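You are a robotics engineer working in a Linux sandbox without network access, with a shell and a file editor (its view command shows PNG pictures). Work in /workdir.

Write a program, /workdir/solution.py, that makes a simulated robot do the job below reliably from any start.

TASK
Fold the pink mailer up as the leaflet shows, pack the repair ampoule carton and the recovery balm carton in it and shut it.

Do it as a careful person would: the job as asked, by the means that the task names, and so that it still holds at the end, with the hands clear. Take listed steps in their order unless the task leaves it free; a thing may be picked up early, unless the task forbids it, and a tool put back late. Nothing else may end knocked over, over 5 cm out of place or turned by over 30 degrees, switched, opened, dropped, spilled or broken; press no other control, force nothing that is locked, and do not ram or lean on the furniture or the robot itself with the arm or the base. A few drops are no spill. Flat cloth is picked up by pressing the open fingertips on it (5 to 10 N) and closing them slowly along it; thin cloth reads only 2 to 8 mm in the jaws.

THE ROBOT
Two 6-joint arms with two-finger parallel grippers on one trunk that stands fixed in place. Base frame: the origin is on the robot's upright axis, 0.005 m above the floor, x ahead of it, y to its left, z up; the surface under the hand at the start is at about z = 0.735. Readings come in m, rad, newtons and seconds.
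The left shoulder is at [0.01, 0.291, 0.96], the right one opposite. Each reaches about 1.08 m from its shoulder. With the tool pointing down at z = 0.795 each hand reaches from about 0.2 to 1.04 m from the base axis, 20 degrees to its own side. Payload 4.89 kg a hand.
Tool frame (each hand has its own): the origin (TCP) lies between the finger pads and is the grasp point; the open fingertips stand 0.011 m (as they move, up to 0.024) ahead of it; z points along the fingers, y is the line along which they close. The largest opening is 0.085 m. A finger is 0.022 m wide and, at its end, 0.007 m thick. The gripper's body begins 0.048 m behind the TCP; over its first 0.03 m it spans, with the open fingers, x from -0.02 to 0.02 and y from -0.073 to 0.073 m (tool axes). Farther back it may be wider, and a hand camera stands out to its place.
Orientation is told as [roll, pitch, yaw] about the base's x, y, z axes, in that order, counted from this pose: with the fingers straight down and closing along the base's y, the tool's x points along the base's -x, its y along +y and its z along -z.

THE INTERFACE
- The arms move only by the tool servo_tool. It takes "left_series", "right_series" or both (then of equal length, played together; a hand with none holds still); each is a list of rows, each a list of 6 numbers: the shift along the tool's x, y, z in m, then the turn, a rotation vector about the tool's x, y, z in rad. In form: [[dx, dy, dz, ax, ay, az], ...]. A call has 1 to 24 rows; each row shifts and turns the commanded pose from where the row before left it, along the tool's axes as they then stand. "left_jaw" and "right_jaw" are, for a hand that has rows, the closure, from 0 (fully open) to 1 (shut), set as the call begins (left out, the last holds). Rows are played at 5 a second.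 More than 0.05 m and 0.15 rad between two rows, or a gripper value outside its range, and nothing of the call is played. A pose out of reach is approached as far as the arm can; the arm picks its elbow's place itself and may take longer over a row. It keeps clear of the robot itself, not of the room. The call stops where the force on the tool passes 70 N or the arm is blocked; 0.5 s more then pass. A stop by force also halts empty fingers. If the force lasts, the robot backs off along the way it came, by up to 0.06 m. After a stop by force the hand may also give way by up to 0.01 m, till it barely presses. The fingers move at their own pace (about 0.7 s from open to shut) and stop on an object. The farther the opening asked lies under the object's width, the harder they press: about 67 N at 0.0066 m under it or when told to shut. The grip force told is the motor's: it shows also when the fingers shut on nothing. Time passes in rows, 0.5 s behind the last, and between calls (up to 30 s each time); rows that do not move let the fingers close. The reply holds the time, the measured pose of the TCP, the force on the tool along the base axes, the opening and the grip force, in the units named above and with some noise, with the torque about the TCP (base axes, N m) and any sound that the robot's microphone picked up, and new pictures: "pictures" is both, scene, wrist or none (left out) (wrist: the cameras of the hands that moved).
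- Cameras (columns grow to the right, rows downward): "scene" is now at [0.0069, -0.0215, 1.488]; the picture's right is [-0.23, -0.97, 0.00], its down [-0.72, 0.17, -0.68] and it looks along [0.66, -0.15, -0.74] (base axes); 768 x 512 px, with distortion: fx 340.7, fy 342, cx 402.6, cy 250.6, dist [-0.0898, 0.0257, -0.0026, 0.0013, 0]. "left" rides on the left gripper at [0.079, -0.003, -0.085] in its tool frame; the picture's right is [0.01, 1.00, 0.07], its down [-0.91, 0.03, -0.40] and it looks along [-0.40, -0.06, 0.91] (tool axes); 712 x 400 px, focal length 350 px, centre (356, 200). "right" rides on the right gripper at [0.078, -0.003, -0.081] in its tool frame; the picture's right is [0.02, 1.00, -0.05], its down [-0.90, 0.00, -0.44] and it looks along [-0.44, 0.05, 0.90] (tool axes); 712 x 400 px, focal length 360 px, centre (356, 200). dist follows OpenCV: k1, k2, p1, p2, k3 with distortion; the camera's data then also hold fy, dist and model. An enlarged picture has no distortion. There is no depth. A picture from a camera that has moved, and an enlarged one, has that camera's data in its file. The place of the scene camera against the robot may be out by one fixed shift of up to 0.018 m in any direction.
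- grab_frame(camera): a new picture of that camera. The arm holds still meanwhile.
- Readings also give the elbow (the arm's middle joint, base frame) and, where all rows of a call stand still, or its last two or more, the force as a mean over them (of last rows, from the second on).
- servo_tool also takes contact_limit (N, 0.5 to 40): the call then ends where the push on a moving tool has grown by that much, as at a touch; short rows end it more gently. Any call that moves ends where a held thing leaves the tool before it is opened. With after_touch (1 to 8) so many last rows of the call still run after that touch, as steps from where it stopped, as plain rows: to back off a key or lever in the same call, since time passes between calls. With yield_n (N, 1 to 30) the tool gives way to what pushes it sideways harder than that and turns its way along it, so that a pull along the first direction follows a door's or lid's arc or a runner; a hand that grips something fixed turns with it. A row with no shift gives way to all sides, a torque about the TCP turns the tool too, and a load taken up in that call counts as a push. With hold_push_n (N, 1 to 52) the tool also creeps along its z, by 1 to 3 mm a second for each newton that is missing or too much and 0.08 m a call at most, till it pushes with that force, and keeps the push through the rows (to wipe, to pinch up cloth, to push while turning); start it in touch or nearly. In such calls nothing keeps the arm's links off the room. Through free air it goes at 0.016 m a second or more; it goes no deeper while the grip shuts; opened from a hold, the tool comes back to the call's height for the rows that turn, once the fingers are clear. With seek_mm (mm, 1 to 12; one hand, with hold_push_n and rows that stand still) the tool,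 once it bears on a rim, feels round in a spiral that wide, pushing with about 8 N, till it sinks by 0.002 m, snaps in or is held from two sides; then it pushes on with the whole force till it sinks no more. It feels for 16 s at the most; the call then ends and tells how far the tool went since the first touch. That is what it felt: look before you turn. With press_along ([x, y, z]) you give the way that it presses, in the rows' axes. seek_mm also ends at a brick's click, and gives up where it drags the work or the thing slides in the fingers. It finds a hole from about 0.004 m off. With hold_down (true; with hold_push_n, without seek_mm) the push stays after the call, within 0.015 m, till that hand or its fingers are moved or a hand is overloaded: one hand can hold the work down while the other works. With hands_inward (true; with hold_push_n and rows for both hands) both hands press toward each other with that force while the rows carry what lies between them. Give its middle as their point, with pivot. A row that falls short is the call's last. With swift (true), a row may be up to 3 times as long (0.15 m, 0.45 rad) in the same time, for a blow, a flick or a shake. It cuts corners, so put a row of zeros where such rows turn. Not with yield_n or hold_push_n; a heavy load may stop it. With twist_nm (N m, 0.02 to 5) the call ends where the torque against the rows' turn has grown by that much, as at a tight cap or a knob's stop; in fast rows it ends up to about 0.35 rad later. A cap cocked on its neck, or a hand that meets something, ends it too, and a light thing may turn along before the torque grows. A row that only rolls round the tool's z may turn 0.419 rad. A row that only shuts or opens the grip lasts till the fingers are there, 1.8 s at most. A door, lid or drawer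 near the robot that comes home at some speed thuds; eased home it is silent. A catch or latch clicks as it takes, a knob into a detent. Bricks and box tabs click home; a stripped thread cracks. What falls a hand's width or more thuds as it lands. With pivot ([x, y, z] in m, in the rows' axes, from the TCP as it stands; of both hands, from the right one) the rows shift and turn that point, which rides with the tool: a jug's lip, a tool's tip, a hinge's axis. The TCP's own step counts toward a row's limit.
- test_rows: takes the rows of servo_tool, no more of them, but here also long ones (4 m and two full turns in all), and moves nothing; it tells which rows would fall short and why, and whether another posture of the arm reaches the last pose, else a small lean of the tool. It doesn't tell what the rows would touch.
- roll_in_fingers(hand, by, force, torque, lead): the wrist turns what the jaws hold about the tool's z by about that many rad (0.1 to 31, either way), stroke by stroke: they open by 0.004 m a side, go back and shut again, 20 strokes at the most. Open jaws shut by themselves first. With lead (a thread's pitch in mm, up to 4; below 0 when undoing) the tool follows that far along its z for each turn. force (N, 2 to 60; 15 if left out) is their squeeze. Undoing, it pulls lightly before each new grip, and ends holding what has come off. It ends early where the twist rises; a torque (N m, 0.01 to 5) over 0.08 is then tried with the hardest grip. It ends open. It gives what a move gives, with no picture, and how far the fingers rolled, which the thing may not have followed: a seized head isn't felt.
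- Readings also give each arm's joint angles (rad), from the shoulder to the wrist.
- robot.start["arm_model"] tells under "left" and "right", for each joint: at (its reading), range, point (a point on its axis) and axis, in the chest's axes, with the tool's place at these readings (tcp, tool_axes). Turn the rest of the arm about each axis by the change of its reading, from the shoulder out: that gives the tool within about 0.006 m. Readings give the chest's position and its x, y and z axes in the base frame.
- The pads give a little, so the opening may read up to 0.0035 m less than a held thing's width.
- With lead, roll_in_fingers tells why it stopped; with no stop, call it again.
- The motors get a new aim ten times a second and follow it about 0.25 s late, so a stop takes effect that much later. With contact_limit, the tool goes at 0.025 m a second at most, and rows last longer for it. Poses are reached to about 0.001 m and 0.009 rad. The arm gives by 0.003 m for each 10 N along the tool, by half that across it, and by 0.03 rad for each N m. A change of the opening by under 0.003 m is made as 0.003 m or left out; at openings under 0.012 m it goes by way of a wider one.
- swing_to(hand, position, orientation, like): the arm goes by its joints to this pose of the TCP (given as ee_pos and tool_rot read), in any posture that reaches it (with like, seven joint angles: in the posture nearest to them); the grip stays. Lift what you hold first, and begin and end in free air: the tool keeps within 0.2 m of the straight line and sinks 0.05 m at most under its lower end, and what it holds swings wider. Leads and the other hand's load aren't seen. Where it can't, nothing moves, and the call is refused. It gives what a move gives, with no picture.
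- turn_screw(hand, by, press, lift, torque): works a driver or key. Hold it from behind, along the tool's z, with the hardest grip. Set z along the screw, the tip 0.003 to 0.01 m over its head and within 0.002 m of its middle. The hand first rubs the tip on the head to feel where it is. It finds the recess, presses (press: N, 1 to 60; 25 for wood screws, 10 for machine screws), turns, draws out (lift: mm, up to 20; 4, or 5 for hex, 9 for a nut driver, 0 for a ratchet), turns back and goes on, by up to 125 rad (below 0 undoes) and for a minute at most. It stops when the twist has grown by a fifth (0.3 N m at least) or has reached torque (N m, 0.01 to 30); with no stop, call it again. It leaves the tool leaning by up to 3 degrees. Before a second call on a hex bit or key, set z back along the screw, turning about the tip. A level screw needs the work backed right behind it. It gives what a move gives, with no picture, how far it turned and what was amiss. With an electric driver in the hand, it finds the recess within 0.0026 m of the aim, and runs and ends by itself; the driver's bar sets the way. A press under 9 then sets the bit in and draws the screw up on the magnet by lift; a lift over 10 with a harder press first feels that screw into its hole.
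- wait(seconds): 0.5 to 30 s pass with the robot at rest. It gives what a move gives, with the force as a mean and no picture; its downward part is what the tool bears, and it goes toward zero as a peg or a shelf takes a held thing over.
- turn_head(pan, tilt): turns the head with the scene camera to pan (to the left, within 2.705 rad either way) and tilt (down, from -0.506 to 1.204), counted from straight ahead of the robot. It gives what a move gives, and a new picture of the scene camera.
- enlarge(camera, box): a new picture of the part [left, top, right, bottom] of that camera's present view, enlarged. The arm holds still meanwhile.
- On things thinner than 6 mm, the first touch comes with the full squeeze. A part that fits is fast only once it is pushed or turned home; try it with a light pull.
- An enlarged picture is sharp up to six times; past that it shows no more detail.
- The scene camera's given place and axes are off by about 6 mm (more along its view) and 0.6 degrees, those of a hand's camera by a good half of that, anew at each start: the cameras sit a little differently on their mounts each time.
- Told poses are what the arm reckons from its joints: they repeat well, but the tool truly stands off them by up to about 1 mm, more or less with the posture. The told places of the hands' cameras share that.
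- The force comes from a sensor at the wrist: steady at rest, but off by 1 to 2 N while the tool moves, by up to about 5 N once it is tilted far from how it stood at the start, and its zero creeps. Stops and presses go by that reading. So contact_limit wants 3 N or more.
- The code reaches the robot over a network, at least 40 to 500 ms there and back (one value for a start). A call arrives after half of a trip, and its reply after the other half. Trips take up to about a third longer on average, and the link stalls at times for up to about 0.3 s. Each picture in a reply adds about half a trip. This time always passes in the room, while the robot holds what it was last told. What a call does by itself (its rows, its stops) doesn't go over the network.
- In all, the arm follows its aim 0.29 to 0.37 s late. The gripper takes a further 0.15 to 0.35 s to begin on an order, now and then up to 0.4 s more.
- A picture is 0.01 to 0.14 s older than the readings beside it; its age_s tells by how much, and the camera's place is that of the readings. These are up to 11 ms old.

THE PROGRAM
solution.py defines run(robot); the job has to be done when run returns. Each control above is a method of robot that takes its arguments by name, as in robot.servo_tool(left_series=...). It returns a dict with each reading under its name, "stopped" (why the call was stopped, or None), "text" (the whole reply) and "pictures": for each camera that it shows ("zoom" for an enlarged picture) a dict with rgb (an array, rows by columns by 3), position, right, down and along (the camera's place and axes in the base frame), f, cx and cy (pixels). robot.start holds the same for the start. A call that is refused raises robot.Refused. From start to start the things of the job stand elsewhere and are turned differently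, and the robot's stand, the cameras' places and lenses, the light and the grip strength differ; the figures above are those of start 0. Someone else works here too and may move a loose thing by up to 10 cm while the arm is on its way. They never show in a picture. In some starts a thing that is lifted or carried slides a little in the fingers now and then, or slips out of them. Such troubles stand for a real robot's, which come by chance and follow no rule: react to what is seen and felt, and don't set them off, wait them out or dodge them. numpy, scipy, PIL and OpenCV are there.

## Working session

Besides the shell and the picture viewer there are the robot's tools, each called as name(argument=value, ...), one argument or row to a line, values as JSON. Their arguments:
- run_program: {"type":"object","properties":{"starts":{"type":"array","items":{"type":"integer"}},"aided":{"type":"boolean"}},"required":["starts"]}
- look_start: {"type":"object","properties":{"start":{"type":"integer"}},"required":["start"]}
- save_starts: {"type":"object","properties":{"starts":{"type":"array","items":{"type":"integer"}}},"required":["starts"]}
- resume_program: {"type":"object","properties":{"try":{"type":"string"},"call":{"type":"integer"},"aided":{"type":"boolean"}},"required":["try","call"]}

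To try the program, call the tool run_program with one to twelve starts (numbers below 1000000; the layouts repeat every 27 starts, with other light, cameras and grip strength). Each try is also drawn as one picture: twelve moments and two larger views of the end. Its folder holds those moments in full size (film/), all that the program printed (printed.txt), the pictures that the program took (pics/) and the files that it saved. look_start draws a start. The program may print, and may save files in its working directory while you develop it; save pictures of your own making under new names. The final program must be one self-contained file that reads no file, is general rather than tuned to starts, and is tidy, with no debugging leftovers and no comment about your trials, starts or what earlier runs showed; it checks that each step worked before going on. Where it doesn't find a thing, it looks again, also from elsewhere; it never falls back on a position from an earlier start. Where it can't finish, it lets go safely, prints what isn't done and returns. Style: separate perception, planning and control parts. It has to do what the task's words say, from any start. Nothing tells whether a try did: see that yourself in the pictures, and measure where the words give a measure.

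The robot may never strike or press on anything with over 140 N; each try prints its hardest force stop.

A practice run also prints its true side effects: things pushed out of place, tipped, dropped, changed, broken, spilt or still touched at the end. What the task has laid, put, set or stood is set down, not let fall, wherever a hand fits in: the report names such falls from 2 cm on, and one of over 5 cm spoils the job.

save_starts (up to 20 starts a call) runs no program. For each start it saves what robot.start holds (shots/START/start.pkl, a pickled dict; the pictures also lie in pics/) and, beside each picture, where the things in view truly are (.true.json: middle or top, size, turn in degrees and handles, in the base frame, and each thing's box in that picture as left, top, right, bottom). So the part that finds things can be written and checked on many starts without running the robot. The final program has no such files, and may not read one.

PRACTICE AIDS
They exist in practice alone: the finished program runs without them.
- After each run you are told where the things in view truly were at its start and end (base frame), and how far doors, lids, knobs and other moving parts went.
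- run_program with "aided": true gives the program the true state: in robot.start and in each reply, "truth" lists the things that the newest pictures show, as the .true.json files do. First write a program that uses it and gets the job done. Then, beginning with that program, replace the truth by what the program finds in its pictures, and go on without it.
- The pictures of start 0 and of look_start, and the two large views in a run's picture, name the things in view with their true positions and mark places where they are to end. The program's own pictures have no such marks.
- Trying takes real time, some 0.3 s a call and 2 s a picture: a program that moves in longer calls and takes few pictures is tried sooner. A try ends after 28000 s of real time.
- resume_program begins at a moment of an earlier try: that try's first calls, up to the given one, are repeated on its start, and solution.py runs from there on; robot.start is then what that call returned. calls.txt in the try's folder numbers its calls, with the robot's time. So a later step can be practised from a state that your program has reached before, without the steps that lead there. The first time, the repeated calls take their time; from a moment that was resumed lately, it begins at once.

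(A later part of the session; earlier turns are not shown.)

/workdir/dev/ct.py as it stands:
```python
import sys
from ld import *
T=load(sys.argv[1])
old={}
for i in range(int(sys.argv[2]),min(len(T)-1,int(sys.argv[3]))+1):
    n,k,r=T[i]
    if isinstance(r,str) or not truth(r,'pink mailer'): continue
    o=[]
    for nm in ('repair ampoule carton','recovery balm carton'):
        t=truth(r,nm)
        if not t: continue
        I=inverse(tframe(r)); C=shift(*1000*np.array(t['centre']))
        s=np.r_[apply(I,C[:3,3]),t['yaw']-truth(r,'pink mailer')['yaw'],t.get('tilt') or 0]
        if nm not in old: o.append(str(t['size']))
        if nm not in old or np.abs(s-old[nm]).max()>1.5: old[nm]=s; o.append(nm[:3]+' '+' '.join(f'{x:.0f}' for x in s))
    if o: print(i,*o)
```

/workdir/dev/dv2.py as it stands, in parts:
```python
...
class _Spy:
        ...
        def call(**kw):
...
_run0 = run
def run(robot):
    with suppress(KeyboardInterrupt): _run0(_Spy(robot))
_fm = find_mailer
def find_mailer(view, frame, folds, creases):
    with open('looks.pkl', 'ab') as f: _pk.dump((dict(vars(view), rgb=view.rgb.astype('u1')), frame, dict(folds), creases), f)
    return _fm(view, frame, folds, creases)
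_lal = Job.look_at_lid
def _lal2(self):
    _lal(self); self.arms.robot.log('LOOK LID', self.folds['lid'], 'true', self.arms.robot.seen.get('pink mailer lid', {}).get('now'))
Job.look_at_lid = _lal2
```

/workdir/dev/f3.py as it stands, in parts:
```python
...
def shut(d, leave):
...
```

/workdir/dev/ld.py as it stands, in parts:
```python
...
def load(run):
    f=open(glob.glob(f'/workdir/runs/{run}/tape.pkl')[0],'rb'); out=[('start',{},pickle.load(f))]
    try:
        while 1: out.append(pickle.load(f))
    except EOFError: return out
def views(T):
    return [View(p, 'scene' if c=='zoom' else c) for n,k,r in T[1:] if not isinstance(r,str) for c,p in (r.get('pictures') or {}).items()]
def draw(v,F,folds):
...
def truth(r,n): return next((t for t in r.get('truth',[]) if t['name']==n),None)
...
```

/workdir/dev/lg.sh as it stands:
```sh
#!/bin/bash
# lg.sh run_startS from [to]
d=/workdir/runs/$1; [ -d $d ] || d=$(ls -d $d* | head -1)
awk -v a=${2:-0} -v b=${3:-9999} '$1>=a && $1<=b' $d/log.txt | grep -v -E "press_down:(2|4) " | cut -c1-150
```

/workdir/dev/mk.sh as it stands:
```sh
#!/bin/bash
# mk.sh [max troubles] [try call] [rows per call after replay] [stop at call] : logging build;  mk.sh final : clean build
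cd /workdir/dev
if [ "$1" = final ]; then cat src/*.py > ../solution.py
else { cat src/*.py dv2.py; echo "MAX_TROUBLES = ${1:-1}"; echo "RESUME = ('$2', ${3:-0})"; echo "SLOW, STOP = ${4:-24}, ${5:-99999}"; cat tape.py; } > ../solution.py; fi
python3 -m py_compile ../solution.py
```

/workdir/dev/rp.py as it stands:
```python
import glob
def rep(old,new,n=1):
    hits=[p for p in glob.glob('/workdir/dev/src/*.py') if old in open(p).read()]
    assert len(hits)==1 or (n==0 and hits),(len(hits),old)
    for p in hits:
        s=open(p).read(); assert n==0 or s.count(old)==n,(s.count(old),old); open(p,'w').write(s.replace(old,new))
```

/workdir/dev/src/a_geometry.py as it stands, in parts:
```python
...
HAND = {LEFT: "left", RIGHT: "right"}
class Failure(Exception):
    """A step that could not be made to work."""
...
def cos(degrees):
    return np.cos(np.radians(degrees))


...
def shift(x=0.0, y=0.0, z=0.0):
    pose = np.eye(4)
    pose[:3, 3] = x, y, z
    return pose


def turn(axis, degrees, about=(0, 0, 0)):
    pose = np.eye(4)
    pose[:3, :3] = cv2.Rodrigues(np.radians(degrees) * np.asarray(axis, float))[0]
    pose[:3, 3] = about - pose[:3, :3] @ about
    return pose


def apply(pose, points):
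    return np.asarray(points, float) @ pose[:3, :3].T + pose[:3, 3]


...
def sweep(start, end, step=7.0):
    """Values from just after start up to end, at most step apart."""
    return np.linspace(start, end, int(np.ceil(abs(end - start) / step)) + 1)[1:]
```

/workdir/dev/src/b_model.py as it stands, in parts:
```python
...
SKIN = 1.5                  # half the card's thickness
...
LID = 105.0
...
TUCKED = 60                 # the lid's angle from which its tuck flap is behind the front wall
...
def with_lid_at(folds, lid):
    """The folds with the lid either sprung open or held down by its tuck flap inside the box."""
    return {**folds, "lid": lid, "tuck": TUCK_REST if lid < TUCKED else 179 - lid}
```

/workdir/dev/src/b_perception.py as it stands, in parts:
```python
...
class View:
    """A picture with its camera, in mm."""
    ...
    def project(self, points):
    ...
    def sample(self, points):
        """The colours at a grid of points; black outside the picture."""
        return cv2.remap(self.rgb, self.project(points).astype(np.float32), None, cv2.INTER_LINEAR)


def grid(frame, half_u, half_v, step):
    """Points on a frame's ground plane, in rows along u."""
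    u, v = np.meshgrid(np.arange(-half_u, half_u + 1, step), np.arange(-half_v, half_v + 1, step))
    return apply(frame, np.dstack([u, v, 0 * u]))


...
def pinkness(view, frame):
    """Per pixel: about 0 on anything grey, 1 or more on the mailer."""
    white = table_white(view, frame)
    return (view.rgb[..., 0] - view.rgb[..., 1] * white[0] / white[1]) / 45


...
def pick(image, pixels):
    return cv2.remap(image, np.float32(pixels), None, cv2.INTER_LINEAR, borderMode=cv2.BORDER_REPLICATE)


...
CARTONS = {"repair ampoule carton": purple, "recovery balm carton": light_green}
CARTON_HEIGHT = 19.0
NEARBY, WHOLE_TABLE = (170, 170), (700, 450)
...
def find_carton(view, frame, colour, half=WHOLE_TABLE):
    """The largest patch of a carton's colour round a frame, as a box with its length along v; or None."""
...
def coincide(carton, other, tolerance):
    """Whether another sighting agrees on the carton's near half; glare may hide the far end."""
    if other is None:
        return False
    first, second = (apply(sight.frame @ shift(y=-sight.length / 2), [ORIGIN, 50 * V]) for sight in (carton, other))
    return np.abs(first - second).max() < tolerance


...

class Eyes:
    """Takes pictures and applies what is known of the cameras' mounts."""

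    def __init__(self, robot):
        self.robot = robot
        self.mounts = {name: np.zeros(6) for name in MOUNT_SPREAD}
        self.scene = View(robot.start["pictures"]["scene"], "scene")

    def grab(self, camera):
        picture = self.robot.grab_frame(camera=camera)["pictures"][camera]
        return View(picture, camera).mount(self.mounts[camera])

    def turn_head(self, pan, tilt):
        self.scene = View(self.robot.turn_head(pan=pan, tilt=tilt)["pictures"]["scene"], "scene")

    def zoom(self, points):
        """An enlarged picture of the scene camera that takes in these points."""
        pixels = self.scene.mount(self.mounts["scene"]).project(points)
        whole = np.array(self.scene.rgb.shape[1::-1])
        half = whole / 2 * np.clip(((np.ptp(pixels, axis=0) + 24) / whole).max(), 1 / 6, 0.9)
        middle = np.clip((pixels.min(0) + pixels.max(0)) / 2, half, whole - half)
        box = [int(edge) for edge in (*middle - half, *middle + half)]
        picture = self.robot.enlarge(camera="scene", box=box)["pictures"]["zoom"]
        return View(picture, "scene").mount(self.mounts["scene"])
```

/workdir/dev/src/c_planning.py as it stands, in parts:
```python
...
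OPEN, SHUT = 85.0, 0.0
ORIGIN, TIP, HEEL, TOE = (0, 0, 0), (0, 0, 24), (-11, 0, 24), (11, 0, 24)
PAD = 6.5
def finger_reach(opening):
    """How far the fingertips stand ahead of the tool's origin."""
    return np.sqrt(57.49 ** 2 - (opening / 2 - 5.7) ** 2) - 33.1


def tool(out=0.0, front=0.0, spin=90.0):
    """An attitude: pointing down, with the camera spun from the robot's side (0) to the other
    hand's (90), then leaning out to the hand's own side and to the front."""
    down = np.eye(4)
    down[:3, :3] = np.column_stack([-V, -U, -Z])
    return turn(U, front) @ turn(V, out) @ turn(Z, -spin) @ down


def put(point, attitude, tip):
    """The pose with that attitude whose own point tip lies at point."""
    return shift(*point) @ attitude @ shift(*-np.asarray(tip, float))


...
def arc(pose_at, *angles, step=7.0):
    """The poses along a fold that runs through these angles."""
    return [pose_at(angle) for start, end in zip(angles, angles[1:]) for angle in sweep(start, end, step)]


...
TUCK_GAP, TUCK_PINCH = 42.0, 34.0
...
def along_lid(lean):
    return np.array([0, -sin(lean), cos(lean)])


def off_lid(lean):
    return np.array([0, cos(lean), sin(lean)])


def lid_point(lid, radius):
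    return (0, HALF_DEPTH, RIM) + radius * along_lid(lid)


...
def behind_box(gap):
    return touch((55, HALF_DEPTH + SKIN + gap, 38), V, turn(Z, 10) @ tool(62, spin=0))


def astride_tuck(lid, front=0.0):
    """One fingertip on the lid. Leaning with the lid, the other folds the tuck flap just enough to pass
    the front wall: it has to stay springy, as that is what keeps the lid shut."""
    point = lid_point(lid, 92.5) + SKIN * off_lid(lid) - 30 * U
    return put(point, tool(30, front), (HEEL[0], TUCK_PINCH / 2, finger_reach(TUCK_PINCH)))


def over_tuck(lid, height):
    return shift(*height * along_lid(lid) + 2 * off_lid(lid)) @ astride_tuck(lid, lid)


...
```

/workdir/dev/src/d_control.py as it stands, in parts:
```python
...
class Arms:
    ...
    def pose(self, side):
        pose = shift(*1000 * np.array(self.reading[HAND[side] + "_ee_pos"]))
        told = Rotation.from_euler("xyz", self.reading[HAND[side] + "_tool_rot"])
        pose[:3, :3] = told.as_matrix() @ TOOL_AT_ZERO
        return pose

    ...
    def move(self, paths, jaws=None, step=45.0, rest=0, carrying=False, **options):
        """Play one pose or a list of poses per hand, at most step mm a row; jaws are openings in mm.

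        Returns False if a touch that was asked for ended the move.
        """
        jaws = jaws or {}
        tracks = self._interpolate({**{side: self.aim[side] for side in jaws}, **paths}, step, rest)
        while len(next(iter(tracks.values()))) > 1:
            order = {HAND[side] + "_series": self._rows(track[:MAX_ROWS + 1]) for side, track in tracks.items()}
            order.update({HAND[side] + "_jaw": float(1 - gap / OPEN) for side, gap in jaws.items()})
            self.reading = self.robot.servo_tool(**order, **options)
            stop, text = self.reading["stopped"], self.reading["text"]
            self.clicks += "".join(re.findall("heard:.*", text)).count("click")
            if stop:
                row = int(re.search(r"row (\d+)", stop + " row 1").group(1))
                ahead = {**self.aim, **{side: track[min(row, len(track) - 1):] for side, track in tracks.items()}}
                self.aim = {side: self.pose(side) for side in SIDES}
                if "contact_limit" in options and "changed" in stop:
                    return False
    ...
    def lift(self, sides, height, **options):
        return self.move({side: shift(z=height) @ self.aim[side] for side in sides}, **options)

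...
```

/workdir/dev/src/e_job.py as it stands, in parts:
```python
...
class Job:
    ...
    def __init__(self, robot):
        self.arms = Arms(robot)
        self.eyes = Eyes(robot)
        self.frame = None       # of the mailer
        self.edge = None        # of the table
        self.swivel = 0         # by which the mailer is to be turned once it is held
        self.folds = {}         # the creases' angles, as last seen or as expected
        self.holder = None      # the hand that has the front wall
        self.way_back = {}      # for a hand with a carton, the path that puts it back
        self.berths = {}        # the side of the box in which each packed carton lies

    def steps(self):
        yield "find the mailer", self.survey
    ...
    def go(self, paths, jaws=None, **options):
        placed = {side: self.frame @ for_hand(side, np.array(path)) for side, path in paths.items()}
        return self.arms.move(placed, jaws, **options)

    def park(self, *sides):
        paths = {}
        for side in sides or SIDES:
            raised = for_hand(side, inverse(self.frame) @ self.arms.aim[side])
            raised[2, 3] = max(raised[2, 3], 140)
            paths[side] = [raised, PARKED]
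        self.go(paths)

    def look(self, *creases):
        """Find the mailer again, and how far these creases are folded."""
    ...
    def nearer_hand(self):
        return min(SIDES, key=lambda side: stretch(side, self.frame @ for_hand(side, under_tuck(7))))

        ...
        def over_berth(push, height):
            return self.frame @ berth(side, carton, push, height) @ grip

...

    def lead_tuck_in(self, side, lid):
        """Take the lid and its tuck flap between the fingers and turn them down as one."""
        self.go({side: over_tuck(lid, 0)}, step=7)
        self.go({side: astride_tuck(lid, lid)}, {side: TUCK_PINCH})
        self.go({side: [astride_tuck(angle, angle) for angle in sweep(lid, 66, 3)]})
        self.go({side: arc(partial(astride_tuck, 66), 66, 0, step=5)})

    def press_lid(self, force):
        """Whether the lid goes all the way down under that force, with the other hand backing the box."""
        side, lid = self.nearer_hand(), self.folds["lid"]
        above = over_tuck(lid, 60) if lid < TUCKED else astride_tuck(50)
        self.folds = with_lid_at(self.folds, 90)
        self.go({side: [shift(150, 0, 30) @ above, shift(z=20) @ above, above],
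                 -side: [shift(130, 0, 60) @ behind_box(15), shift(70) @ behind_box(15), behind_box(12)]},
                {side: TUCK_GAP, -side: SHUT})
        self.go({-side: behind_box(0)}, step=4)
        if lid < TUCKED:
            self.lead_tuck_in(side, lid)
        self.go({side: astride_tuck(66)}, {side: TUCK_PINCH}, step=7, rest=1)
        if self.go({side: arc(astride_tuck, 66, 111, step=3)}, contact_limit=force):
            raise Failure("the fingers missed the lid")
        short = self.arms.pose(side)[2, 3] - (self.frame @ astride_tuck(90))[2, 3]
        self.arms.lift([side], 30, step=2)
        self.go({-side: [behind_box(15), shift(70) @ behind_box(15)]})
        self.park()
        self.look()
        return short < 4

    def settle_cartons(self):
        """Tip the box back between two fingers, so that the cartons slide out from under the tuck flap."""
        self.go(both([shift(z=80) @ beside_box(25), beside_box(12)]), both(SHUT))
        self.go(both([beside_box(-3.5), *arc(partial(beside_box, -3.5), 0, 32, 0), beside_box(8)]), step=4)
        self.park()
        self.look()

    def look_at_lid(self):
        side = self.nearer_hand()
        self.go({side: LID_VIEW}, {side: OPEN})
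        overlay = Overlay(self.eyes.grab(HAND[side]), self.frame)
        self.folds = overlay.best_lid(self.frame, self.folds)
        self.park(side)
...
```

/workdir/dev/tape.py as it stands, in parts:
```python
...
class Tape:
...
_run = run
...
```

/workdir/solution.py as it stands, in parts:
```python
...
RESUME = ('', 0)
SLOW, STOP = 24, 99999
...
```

View /workdir/pics/m.png

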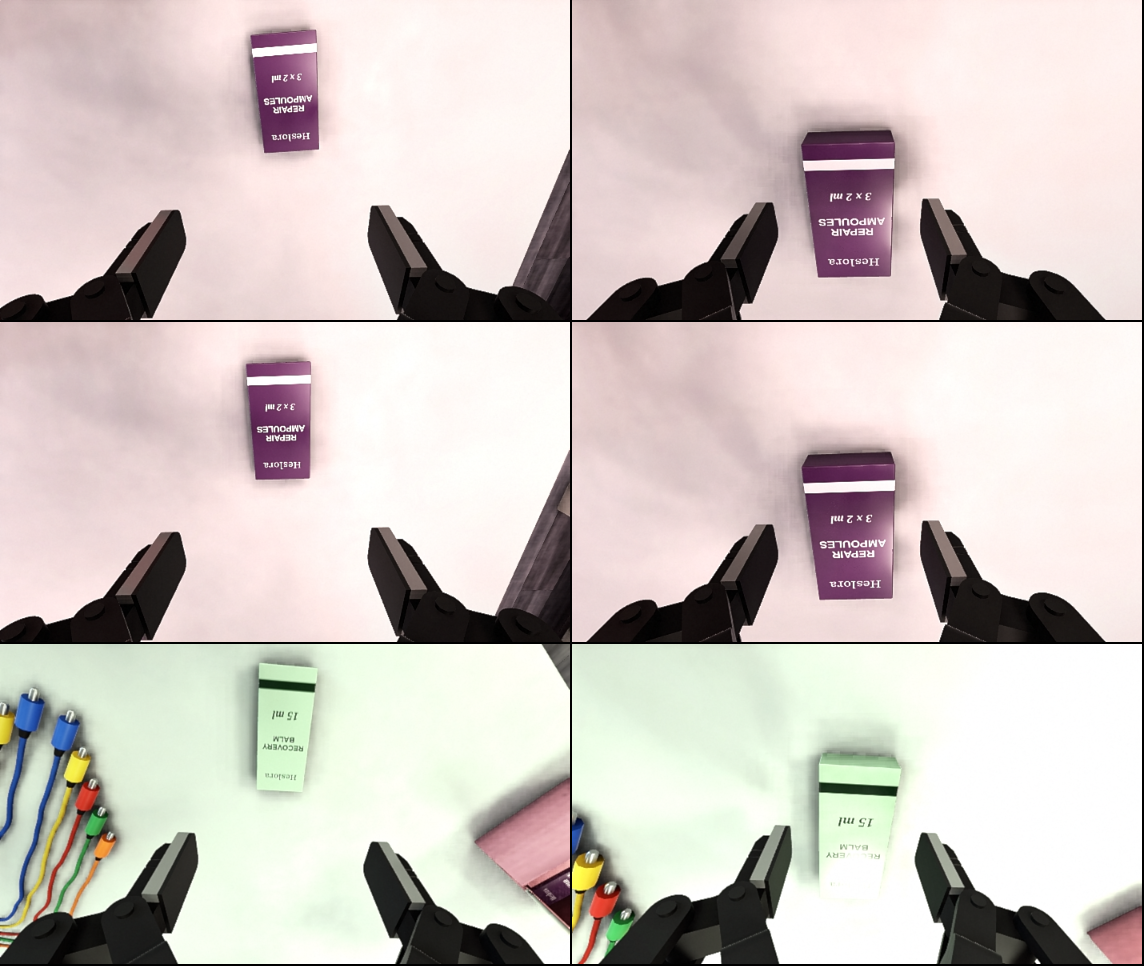

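```bash
cd /workdir/dev && cat > t.py <<'E'
from ld import *
def drift(carton, before, now, reach=25):
    near = carton.frame @ shift(0, -carton.length / 4, CARTON_HEIGHT)
    old, new = (cv2.blur(view.sample(grid(near, carton.width // 2 + 5 + more, carton.length // 4 + more, 1)), (3,3))
                for view, more in ((before, 0), (now, reach)))
    _, likeness, _, place = cv2.minMaxLoc(cv2.matchTemplate(new, old, cv2.TM_CCOEFF_NORMED))
    return round(likeness,2), np.subtract(place, reach)
for run in sorted(glob.glob('/workdir/runs/05[2-7]*')):
    T=load(run.split('/')[-1])
    for i in range(150,len(T)-1):
        if T[i][0]=='grab_frame' and T[i-2][0]=='grab_frame' and T[i-1][0]=='servo_tool':
            c=T[i][1]['camera']
            if T[i][2][c+'_width']>0.08: continue
            a,b=(View(T[j][2]['pictures'][c],c) for j in (i-2,i))
            for n in CARTONS:
                t=truth(T[i-2][2],n)
                if not t or np.linalg.norm(np.array(t['centre'][:2])-T[i][2][c+'_ee_pos'][:2])>.1: continue
                F=shift(*1000*np.array(t['centre'])-(0,0,10))@turn(Z,t['yaw'])
                cart=find_carton(a,F,CARTONS[n],NEARBY); t2=truth(T[i][2],n)
                print(run[-10:],i,n[:3],*drift(cart,a,b),t2 and 1000*(np.array(t2['centre'])-t['centre']))
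E
python3 t.py
```

```text
Traceback (most recent call last):
  File "/workdir/dev/t.py", line 9, in <module>
    T=load(run.split('/')[-1])
  File "/workdir/dev/ld.py", line 14, in load
    f=open(glob.glob(f'/workdir/runs/{run}/tape.pkl')[0],'rb'); out=[('start',{},pickle.load(f))]
           ~~~~~~~~~~~~~~~~~~~~~~~~~~~~~~~~~~~~~~~~~~^^^
IndexError: list index out of range
```

```bash
cd /workdir/dev && sed -i "s#runs/05\[2-7\]\*'#runs/05[2-7]*/tape.pkl'#; s#T=load(run.split('/')\[-1\])#run=run[:-9]; T=load(run.split('/')[-1])#" t.py && python3 t.py; df -h /workdir | tail -1
```

```text
/dev/vda        252G  3.8G   78G   5% /Traceback (most recent call last):
  File "/workdir/dev/t.py", line 13, in <module>
    if T[i][2][c+'_width']>0.08: continue
       ~~~~~~~^^^^^^^^^^^^
KeyError: 'left_width'
```

```bash
cd /workdir/dev && sed -i "s#T\[i\]\[2\]\[c+#T[i-1][2][c+#g" t.py && python3 t.py
```

```text
057_start1 173 rep 0.47 [ 0 -3] [0. 0. 0.]
057_start1 193 rec 0.96 [ 0 -1] [0. 0. 0.]
057_start2 181 rep 0.88 [-1  0] [0. 0. 0.]
057_start2 203 rec 0.96 [0 2] [0. 0. 0.]
057_start4 182 rep 0.84 [-1 -4] [0. 0. 0.]
057_start4 186 rep 0.83 [-1 -3] [0. 0. 0.]
057_start4 207 rep 0.84 [-1 -3] [0. 0. 0.]
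057_start4 211 rep 0.84 [-1 -4] [0. 0. 0.]
057_start4 231 rec 0.98 [0 1] [0. 0. 0.]
057_start4 235 rec 0.97 [0 1] [0. 0. 0.]
057_start4 239 rec 0.97 [0 1] [0. 0. 0.]
057_start5 171 rep 0.89 [0 1] [0. 0. 0.]
057_start5 191 rec 0.95 [0 2] [0. 0. 0.]
```

```bash
cd /workdir/dev && cat > r.py <<'E'
from rp import rep
rep('''def coincide(carton, other, tolerance):
    """Whether another sighting agrees on the carton's near half; glare may hide the far end."""
    if other is None:
        return False
    first, second = (apply(sight.frame @ shift(y=-sight.length / 2), [ORIGIN, 50 * V]) for sight in (carton, other))
    return np.abs(first - second).max() < tolerance
''','''def coincide(carton, other):
    first, second = (apply(sight.frame, [-30 * V, 30 * V]) for sight in (carton, other))
    return np.abs(first - second).max() < 12


def has_stayed(carton, before, now, reach=25):
    """Whether two views show the print on the carton's near half in one place; glare may hide the rest."""
    near = carton.frame @ shift(0, -carton.length / 4, CARTON_HEIGHT)
    old, new = (cv2.blur(view.sample(grid(near, carton.width // 2 + 5 + more, carton.length // 4 + more, 1)), (3, 3))
                for view, more in ((before, 0), (now, reach)))
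    _, likeness, _, (across, along) = cv2.minMaxLoc(cv2.matchTemplate(new, old, cv2.TM_CCOEFF_NORMED))
    return likeness > 0.3 and abs(across - reach) <= 4 and abs(along - reach) <= 8
''')
rep('''            if coincide(carton, before, 10):''','''            if coincide(carton, before):''')
rep('''                if coincide(carton, find_carton(self.eyes.grab(HAND[side]), carton.frame, CARTONS[name], NEARBY), 6):''',
'''                if has_stayed(carton, view, self.eyes.grab(HAND[side])):''')
rep('''        self.arms.move({hand: [over_berth(4, 72), over_berth(2.5, 72)]}, step=5, carrying=True)
        self.arms.move({hand: over_berth(2.5, 1)}, step=5, carrying=True, contact_limit=4)
        if self.arms.pose(hand)[2, 3] > over_berth(0, 18)[2, 3]:
            raise Failure(f"the {name} did not go down to the box's floor")
''','''        for push in (1, -1.5, 4, 8):
            self.arms.move({hand: [over_berth(4, 72), over_berth(push, 72)]}, step=5, carrying=True)
            snug = max(push, 3)
            lowering = [over_berth(push, 55), over_berth(snug, 40), over_berth(snug, 1)]
            self.arms.move({hand: lowering}, step=5, carrying=True, contact_limit=4)
            if self.arms.pose(hand)[2, 3] < over_berth(0, 18)[2, 3]:
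                break
        else:
            raise Failure(f"the {name} did not go down to the box's floor")
''')
rep('''[over_berth(2.5, 25), over_berth(0, 80)]''','''[over_berth(snug, 25), over_berth(0, 80)]''')
rep('''TUCK_GAP, TUCK_PINCH = 42.0, 34.0''','''TUCK_GAP, TUCK_PINCH = 50.0, 34.0''')
rep('''def over_tuck(lid, height):
    return shift(*height * along_lid(lid) + 2 * off_lid(lid)) @ astride_tuck(lid, lid)
''','''def over_tuck(lid, tuck):
    """The front fingertip rides down on the tuck flap without sliding, the other stays clear behind the lid."""
    point = lid_point(lid, LID) + 35 * along_lid(lid + tuck) + (SKIN + max(0, PAD * cos(tuck))) * off_lid(lid + tuck)
    return put(point - 30 * U, tool(30, lid), (HEEL[0], -TUCK_GAP / 2, finger_reach(TUCK_GAP)))
''')
rep('''        self.go({side: over_tuck(lid, 0)}, step=7)
        self.go({side: astride_tuck(lid, lid)}, {side: TUCK_PINCH})
''','''        self.go({side: arc(partial(over_tuck, lid), 20, 108)})
        self.go({side: astride_tuck(lid, lid)}, {side: TUCK_PINCH})
''')
rep('''        above = over_tuck(lid, 60) if lid < TUCKED else astride_tuck(50)''','''        above = shift(z=25) @ over_tuck(lid, 20) if lid < TUCKED else astride_tuck(50)''')
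rep('''        self.go({-side: [behind_box(15), shift(70) @ behind_box(15)]})
''','''        self.go({side: shift(z=140) @ astride_tuck(90), -side: [behind_box(15), shift(70) @ behind_box(15)]})
''')
E
python3 r.py && grep -n "" /workdir/runs/057_start1/calls.txt | sed -n 250,256p | cut -c1-120
```

```text
250:250 589.5 s servo_tool
251:251 589.8 s enlarge
252:252 591.4 s servo_tool
253:253 592.9 s servo_tool
254:254 596.6 s servo_tool
255:255 596.9 s enlarge
256:256 600.6 s servo_tool
```

```bash
cd /workdir/dev && python3 - <<'E'
s=open('tape.py').read()
s=s.replace('''def run(robot):
    _run(Tape(robot, *RESUME))''','''def run(robot):
    global RESUME
    cands = [c.split(':') for c in RESUME.split(',') if c]; RESUME = ('', 0)
    for t, n in cands:
        when = float(open(f'/workdir/runs/{t}/calls.txt').read().split('\\n')[int(n)-1].split()[1])
        if abs(when-robot.start['time_s']) < 0.3: RESUME = (t, int(n))
    assert RESUME[0] or robot.start['time_s'] < 5
    _run(Tape(robot, *RESUME))''')
open('tape.py','w').write(s)
open('mk.sh','w').write('''#!/bin/bash
# mk.sh [max troubles] [try:call,try:call..] [rows per call after replay] [stop at call] : logging build;  mk.sh final : clean build
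cd /workdir/dev
if [ "$1" = final ]; then cat src/*.py > ../solution.py
else { cat src/*.py dv2.py; echo "MAX_TROUBLES = ${1:-1}"; echo "RESUME = '$2'"; echo "SLOW, STOP = ${3:-24}, ${4:-99999}"; cat tape.py; } > ../solution.py; fi
python3 -m py_compile ../solution.py
''')
E
./mk.sh 0 057_start1:258,057_start2:267,057_start5:255
```

```text
(no output)
```

resume_program(
  try="057_start1",
  call=258,
  aided=true,
)

```text
start 1: the program ran to its end; ended at 718 s after 37 calls; force stops 0; side effects: none; picture: runs/058_start1/film.png
truly, at the start (base frame, m): pink mailer middle [0.778, 0.111, 0.744], turned -73.0 degrees; repair ampoule carton middle [0.782, 0.454, 0.752], turned -56.0 degrees; pink mailer inside top [0.782, 0.112, 0.745], turned -73.0 degrees; recovery balm carton middle [0.91, -0.185, 0.752], turned -84.0 degrees; pink mailer left front ear middle [0.666, 0.193, 0.744], turned to -0.0 degrees (shut 90.0, open 0.0); pink mailer left inner wall middle [0.724, 0.294, 0.744], turned to 0.0 degrees (shut 90.0, open 0.0); pink mailer left wall top middle [0.734, 0.262, 0.744], turned to 0.0 degrees (shut 90.0, open 0.0); pink mailer left outer wall middle [0.744, 0.228, 0.744], turned to -0.0 degrees (shut 90.0, open 0.0); pink mailer front wall middle [0.697, 0.086, 0.744], turned to 0.0 degrees (shut 90.0, open 0.0)
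truly, at the end (base frame, m): pink mailer middle [0.718, 0.055, 0.744], turned -86.0 degrees; repair ampoule carton middle [0.719, 0.091, 0.755], turned -86.0 degrees; pink mailer inside top [0.722, 0.056, 0.745], turned -86.0 degrees; recovery balm carton middle [0.721, 0.026, 0.755], turned -86.0 degrees; pink mailer right wall top middle [0.724, -0.032, 0.807], turned to 85.7 degrees (shut 90.0, open 0.0); pink mailer right lid wing middle [0.72, -0.022, 0.82], turned to 95.9 degrees (shut 90.0, open 0.0); pink mailer left wall top middle [0.712, 0.143, 0.807], turned to 93.6 degrees (shut 90.0, open 0.0); pink mailer left lid wing middle [0.71, 0.132, 0.821], turned to 97.4 degrees (shut 90.0, open 0.0); pink mailer right outer wall middle [0.724, -0.035, 0.775], turned to 89.6 degrees (shut 90.0, open 0.0); pink mailer right front ear middle [0.694, -0.034, 0.774], turned to 89.5 degrees (shut 90.0, open 0.0); pink mailer left outer wall middle [0.711, 0.146, 0.775], turned to 89.6 degrees (shut 90.0, open 0.0); pink mailer right inner wall middle [0.724, -0.028, 0.776], turned to 93.6 degrees (shut 90.0, open 0.0); pink mailer left inner wall middle [0.712, 0.139, 0.775], turned to 85.7 degrees (shut 90.0, open 0.0); pink mailer tuck flap middle [0.66, 0.051, 0.865], turned to 49.4 degrees (shut 90.0, open 0.0); pink mailer lid middle [0.729, 0.056, 0.839], turned to 51.5 degrees (shut 90.0, open 0.0); pink mailer front wall middle [0.664, 0.052, 0.775], turned to 90.7 degrees (shut 90.0, open 0.0)
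truly, parts that move: pink mailer left front ear turns from 90 (shut) to 0 (open) degrees: -0 at the start, -0 to 145.3 on the way, 89.5 at the end; pink mailer left inner wall turns from 90 (shut) to 0 (open) degrees: 0 at the start, 0 to 99 on the way, 85.7 at the end; pink mailer left wall top turns from 90 (shut) to 0 (open) degrees: 0 at the start, 0 to 98.3 on the way, 93.6 at the end; pink mailer left outer wall turns from 90 (shut) to 0 (open) degrees: -0 at the start, -0.1 to 92.7 on the way, 89.6 at the end; pink mailer front wall turns from 90 (shut) to 0 (open) degrees: 0 at the start, -3 to 91.2 on the way, 90.7 at the end; pink mailer right wall top turns from 90 (shut) to 0 (open) degrees: 0 at the start, 0 to 98.8 on the way, 85.7 at the end; pink mailer right outer wall turns from 90 (shut) to 0 (open) degrees: -0 at the start, -0 to 92.7 on the way, 89.6 at the end; pink mailer right inner wall turns from 90 (shut) to 0 (open) degrees: 0 at the start, 0 to 108.4 on the way, 93.6 at the end
REPLAY DIFFERS at 179 servo_tool servo_tool
REPLAY DIFFERS at 180 servo_tool servo_tool
REPLAY DIFFERS at 182 servo_tool servo_tool
REPLAY DIFFERS at 200 servo_tool servo_tool
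REPLAY DIFFERS at 201 servo_tool servo_tool
REPLAY DIFFERS at 203 servo_tool servo_tool
Trouble trying to shut the lid: the lid crease stands at 52 degrees
at call 295
```

```bash
cd /workdir/dev && ./lg.sh 058 258 300; python3 ct.py 058_start1 200 300
```

```text
258 park:6 l1,0,1 w85  @-1,0,1 y0.0 
258 LOOK LID 0 true None
259 press_lid:5 l0,0,3 w50 r2,0,0 w0  @0,0,1 y0.3 
260 press_lid:8 r3,0,0 w0  @0,0,1 y0.3 
261 lead_tuck_in:2 l0,-2,7 w51 L=4 TF=102 @0,1,1 y0.3 
262 lead_tuck_in:3 l1,0,6 w34 TF=110 @0,1,1 y0.3 
263 lead_tuck_in:4 l3,1,30 w42 BW=91 FW=91 L=57 TF=106 @-1,2,4 y-0.6 t3 
264 lead_tuck_in:5 l2,1,3 w34 L=61 TF=81 @0,0,1 y0.2 !STOP row 7 (left hand): the held thing left the tool; the comman
265 lead_tuck_in:5 l0,0,4 w34 r2,0,0 w0 TF=62 @0,-1,1 y-0.3 
266 press_lid:11 l0,0,4 w34  @0,-1,1 y-0.3 
267 press_lid:12 l0,0,5 w34 L=86 TF=46 @2,-2,1 y0.0 !STOP row 11 (left hand): the force on the tool changed by as muc
268 press_lid:15 l1,0,3 w34 L=67 TF=49 @3,-10,1 y-1.3 
269 press_lid:16 l1,0,2 w33 r2,-1,0 w0 L=48 @5,-14,1 y-1.9 
270 park:6 l1,-1,1 w33 r1,0,0 w0  @4,-14,1 y-2.0 
271 LOOK lid:91 tuck:89  @0,0,1 y0.5
272 ttle_cartons:2 l1,1,4 w0 r2,-1,0 w0  @0,0,1 y0.5 
273 ttle_cartons:3 l-8,0,4 w0 r10,0,0 w0 RFE=90 @1,5,21 y0.5 t22 
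274 ttle_cartons:3 l0,1,4 w0 r1,-1,0 w0  @1,-1,1 y0.5 
275 park:6 l1,0,1 w0 r-1,-1,0 w0  @1,-1,1 y0.5 
276 LOOK   @0,0,1 y0.5
277 look_at_lid:2 l0,0,4 w85  @0,0,1 y0.5 
279 park:6 l1,0,1 w85  @0,0,1 y0.5 
279 LOOK LID 48 true None
280 press_lid:5 l2,2,2 w50 r2,0,0 w0  @0,0,1 y0.3 
281 press_lid:8 r2,0,0 w0  @0,0,1 y0.3 
282 lead_tuck_in:2 l1,0,3 w51 TF=99 @0,3,1 y0.1 
283 lead_tuck_in:3 l1,-1,3 w34 L=52 TF=104 @0,2,1 y-0.2 
284 lead_tuck_in:4 l5,0,30 w42 L=57 @0,3,4 y-0.3 t3 
285 lead_tuck_in:5 l1,1,3 w33 L=68 TF=74 @0,2,1 y-0.1 !STOP row 7 (left hand): the held thing left the tool; the comman
286 lead_tuck_in:5 l1,0,3 w33 r2,0,0 w0 TF=62 @1,-1,1 y-1.4 
287 press_lid:11 l1,0,3 w33 L=65 @1,-1,1 y-1.4 
288 press_lid:12 l1,0,7 w36 L=87 TF=41 @2,-7,1 y-3.6 !STOP row 14 (left hand): the force on the tool changed by as muc
289 press_lid:15 l0,0,2 w33 L=71 TF=49 @3,-2,1 y-0.8 
290 press_lid:16 l0,0,1 w33 r1,0,0 w0 L=52 @3,-8,1 y-2.8 
291 park:6 l1,0,1 w33 r1,0,0 w0  @4,-8,1 y-2.5 
292 LOOK   @0,0,1 y0.6
293 look_at_lid:2 l0,0,4 w85  @0,0,1 y0.6 
295 park:6 l1,0,1 w85  @0,0,1 y0.6 
295 LOOK LID 52 true None
295 TROUBLE the lid crease stands at 52 degrees
200 [0.049, 0.096, 0.019] rep -33 4 13 1 0 [0.042, 0.101, 0.019] rec 33 1 87 -1 13
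201 rec 32 2 17 -1 13
202 rep -35 4 13 0 0 rec 32 2 13 -1 0
210 rep -34 2 13 0 0
211 rec 34 1 13 -1 0
263 rep -32 2 13 1 3 rec 35 1 13 0 3
264 rep -32 3 13 1 0 rec 35 2 13 -1 0
267 rec 33 2 13 0 0
268 rep -34 4 13 0 0
273 rep -33 8 11 0 22 rec 32 5 11 0 22
274 rep -34 4 13 0 0 rec 32 2 13 0 0
284 rep -34 4 13 0 3 rec 31 2 13 0 3
285 rep -34 3 13 0 0 rec 31 1 13 0 0
290 rep -36 4 13 0 0 rec 29 1 13 0 0
```

```bash
cd /workdir/dev && cat > r.py <<'E'
from rp import rep
rep('''def astride_tuck(lid, front=0.0):
    """One fingertip on the lid. Leaning with the lid, the other folds the tuck flap just enough to pass
    the front wall: it has to stay springy, as that is what keeps the lid shut."""
    point = lid_point(lid, 92.5) + SKIN * off_lid(lid) - 30 * U
''','''def astride_tuck(lid, front=0.0, tuck=TUCK_FOLD):
    """One fingertip on the lid. Leaning with the lid, the other holds the tuck flap folded."""
    point = lid_point(lid, LID + 35 * cos(tuck) + SKIN) + SKIN * off_lid(lid) - 30 * U
''')
rep('''TUCK_GAP, TUCK_PINCH = 50.0, 34.0
''','''TUCK_GAP, TUCK_PINCH = 50.0, 34.0
TUCK_FOLD = 116.0           # just enough to pass the front wall: the flap's spring is what keeps the lid shut
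''')
rep('''        self.berths = {}        # the side of the box in which each packed carton lies
''','''        self.berths = {}        # the side of the box in which each packed carton lies
        self.tuck = TUCK_FOLD   # how far the tuck flap is folded on its way in
''')
s=open('src/e_job.py').read()
a=s.index('    def lead_tuck_in'); b=s.index('    def settle_cartons')
s=s[:a]+'''    def lead_tuck_in(self, side, lid):
        """Take the lid and its tuck flap between the fingers and turn them down as one."""
        def turned(start, end):
            return [astride_tuck(angle, angle, self.tuck) for angle in (start, *sweep(start, end, 3))]

        self.go({side: arc(partial(over_tuck, lid), 20, self.tuck - 4)})
        self.go({side: turned(lid, lid)}, {side: TUCK_PINCH})
        self.go({side: turned(lid, 45)})
        reached = 66 if self.go({side: turned(45, 66)}, contact_limit=8) else 52
        self.go({side: arc(partial(astride_tuck, reached), reached, 0, step=5)})
        if sticks_out(self.eyes.grab(HAND[side]), self.frame) or reached < TUCKED:
            self.tuck += 4
            self.release_lid(side)
            raise Failure("the tuck flap did not pass the front wall")

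    def release_lid(self, side):
        self.arms.lift([side], 30, step=2)
        self.go({side: shift(z=140) @ astride_tuck(90), -side: [behind_box(15), shift(70) @ behind_box(15)]})
        self.park()

    def press_lid(self, force):
        """Whether the lid goes all the way down under that force, with the other hand backing the box."""
        side, lid = self.nearer_hand(), self.folds["lid"]
        above = shift(z=25) @ over_tuck(lid, 20) if lid < TUCKED else astride_tuck(50)
        self.folds = with_lid_at(self.folds, 90)
        self.go({side: [shift(150, 0, 30) @ above, shift(z=20) @ above, above],
                 -side: [shift(130, 0, 60) @ behind_box(15), shift(70) @ behind_box(15), behind_box(12)]},
                {side: TUCK_GAP, -side: SHUT})
        self.go({-side: behind_box(-1.5)}, step=4)
        if lid < TUCKED:
            self.lead_tuck_in(side, lid)
        self.go({side: astride_tuck(66)}, {side: TUCK_PINCH}, step=7, rest=1)
        missed = self.go({side: arc(astride_tuck, 66, 111, step=3)}, contact_limit=force)
        short = self.arms.pose(side)[2, 3] - (self.frame @ astride_tuck(90))[2, 3]
        self.release_lid(side)
        if missed:
            raise Failure("the fingers missed the lid")
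        self.look()
        return short < 4

'''+s[b:]
open('src/e_job.py','w').write(s)
rep('''class Eyes:
''','''def sticks_out(view, frame):
    """Whether, seen from above, the tuck flap shows in front of the box."""
    pixels = view.project(grid(frame @ shift(0, -72, 85), 50, 4, 2))
    return (pick(np.float32(pinkness(view, frame)), pixels) > 0.5).mean() > 0.25


class Eyes:
''')
E
python3 r.py && ./mk.sh 1 057_start1:258,057_start2:267,057_start5:255
```

```text
(no output)
```

resume_program(
  try="057_start1",
  call=258,
  aided=true,
)

```text
start 1: the program ran to its end; ended at 658 s after 17 calls; force stops 0; side effects: none; picture: runs/059_start1/film.png
truly, at the start (base frame, m): pink mailer middle [0.778, 0.111, 0.744], turned -73.0 degrees; repair ampoule carton middle [0.782, 0.454, 0.752], turned -56.0 degrees; pink mailer inside top [0.782, 0.112, 0.745], turned -73.0 degrees; recovery balm carton middle [0.91, -0.185, 0.752], turned -84.0 degrees; pink mailer left front ear middle [0.666, 0.193, 0.744], turned to -0.0 degrees (shut 90.0, open 0.0); pink mailer left inner wall middle [0.724, 0.294, 0.744], turned to 0.0 degrees (shut 90.0, open 0.0); pink mailer left wall top middle [0.734, 0.262, 0.744], turned to 0.0 degrees (shut 90.0, open 0.0); pink mailer left outer wall middle [0.744, 0.228, 0.744], turned to -0.0 degrees (shut 90.0, open 0.0); pink mailer front wall middle [0.697, 0.086, 0.744], turned to 0.0 degrees (shut 90.0, open 0.0)
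truly, at the end (base frame, m): pink mailer middle [0.734, 0.064, 0.744], turned -83.0 degrees; pink mailer right wall top middle [0.745, -0.023, 0.807], turned to 85.7 degrees (shut 90.0, open 0.0); pink mailer left wall top middle [0.722, 0.151, 0.807], turned to 93.6 degrees (shut 90.0, open 0.0); pink mailer right outer wall middle [0.746, -0.026, 0.775], turned to 89.6 degrees (shut 90.0, open 0.0); pink mailer right front ear middle [0.715, -0.027, 0.774], turned to 89.5 degrees (shut 90.0, open 0.0); pink mailer left outer wall middle [0.722, 0.154, 0.775], turned to 89.6 degrees (shut 90.0, open 0.0); pink mailer right inner wall middle [0.745, -0.019, 0.776], turned to 93.6 degrees (shut 90.0, open 0.0); pink mailer left inner wall middle [0.723, 0.147, 0.775], turned to 85.7 degrees (shut 90.0, open 0.0); pink mailer right lid wing middle [0.745, -0.012, 0.781], turned to 96.0 degrees (shut 90.0, open 0.0); pink mailer left lid wing middle [0.725, 0.14, 0.781], turned to 97.4 degrees (shut 90.0, open 0.0); pink mailer lid middle [0.734, 0.064, 0.804], turned to 91.4 degrees (shut 90.0, open 0.0); pink mailer front wall middle [0.68, 0.057, 0.775], turned to 89.3 degrees (shut 90.0, open 0.0); pink mailer tuck flap middle [0.683, 0.057, 0.774], turned to 88.1 degrees (shut 90.0, open 0.0); blue plug middle [1.024, -0.312, 0.749], turned 100.0 degrees; pink mailer back wall middle [0.787, 0.071, 0.775], turned to 91.1 degrees (shut 90.0, open 0.0); blue plug middle [1.03, -0.337, 0.749], turned 98.0 degrees
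truly, parts that move: pink mailer left front ear turns from 90 (shut) to 0 (open) degrees: -0 at the start, -0 to -0 on the way, -0 at the end; pink mailer left inner wall turns from 90 (shut) to 0 (open) degrees: 0 at the start, 0 to 85.7 on the way, 85.7 at the end; pink mailer left wall top turns from 90 (shut) to 0 (open) degrees: 0 at the start, 0 to 93.6 on the way, 93.6 at the end; pink mailer left outer wall turns from 90 (shut) to 0 (open) degrees: -0 at the start, -0 to 89.6 on the way, 89.6 at the end; pink mailer front wall turns from 90 (shut) to 0 (open) degrees: 0 at the start, 0 to 89.9 on the way, 89.3 at the end; pink mailer left lid wing turns from 90 (shut) to 0 (open) degrees: 97.7 at the start, 97.4 to 97.7 on the way, 97.4 at the end; pink mailer right lid wing turns from 90 (shut) to 0 (open) degrees: 96.1 at the start, 96 to 96.1 on the way, 96 at the end; pink mailer right wall top turns from 90 (shut) to 0 (open) degrees: 85.7 at the start, 85.7 to 85.7 on the way, 85.7 at the end
REPLAY DIFFERS at 179 servo_tool servo_tool
REPLAY DIFFERS at 180 servo_tool servo_tool
REPLAY DIFFERS at 182 servo_tool servo_tool
REPLAY DIFFERS at 200 servo_tool servo_tool
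REPLAY DIFFERS at 201 servo_tool servo_tool
REPLAY DIFFERS at 203 servo_tool servo_tool
The mailer is folded, packed and shut.
```

```bash
cd /workdir/dev && ./lg.sh 059 258 330
```

```text
258 park:6 l1,0,1 w85  @-1,0,1 y0.0 
258 LOOK LID 0 true None
259 press_lid:5 l1,0,3 w50 r2,0,0 w0  @0,0,1 y0.3 
260 press_lid:8 r2,0,0 w0  @0,-1,1 y0.2 
261 lead_tuck_in:5 l0,0,7 w51 L=4 TF=108 @0,0,1 y-0.0 
262 lead_tuck_in:6 l1,0,7 w34 TF=113 @0,0,1 y-0.0 
263 lead_tuck_in:7 l2,2,4 w35 BW=91 L=44 @0,1,1 y-0.5 
264 lead_tuck_in:8 l2,1,3 w34 L=66 TF=107 @0,2,1 y-1.6 
265 lead_tuck_in:9 l1,0,3 w34  @2,-4,1 y-1.9 
267 press_lid:11 l1,0,2 w34  @2,-4,1 y-1.9 
268 press_lid:12 l0,0,6 w34 L=92 TF=88 @3,-6,1 y-1.9 !STOP row 12 (left hand): the force on the tool changed by as muc
269 release_lid:1 l1,0,2 w34  @3,-6,1 y-1.4 
270 release_lid:2 l1,0,2 w34 r2,-1,0 w0  @3,-6,1 y-1.4 
271 park:6 l1,0,1 w34 r1,0,-1 w0  @3,-6,1 y-1.4 
272 LOOK lid:91 tuck:89  @0,0,1 y0.6
273 look_at_lid:2 l0,0,4 w85  @0,0,1 y0.6 
275 park:6 l1,0,1 w85  @0,0,1 y0.6 
275 LOOK LID 88 true 91.4
```

```bash
cd /workdir/dev && ./mk.sh 2
```

```text
(no output)
```

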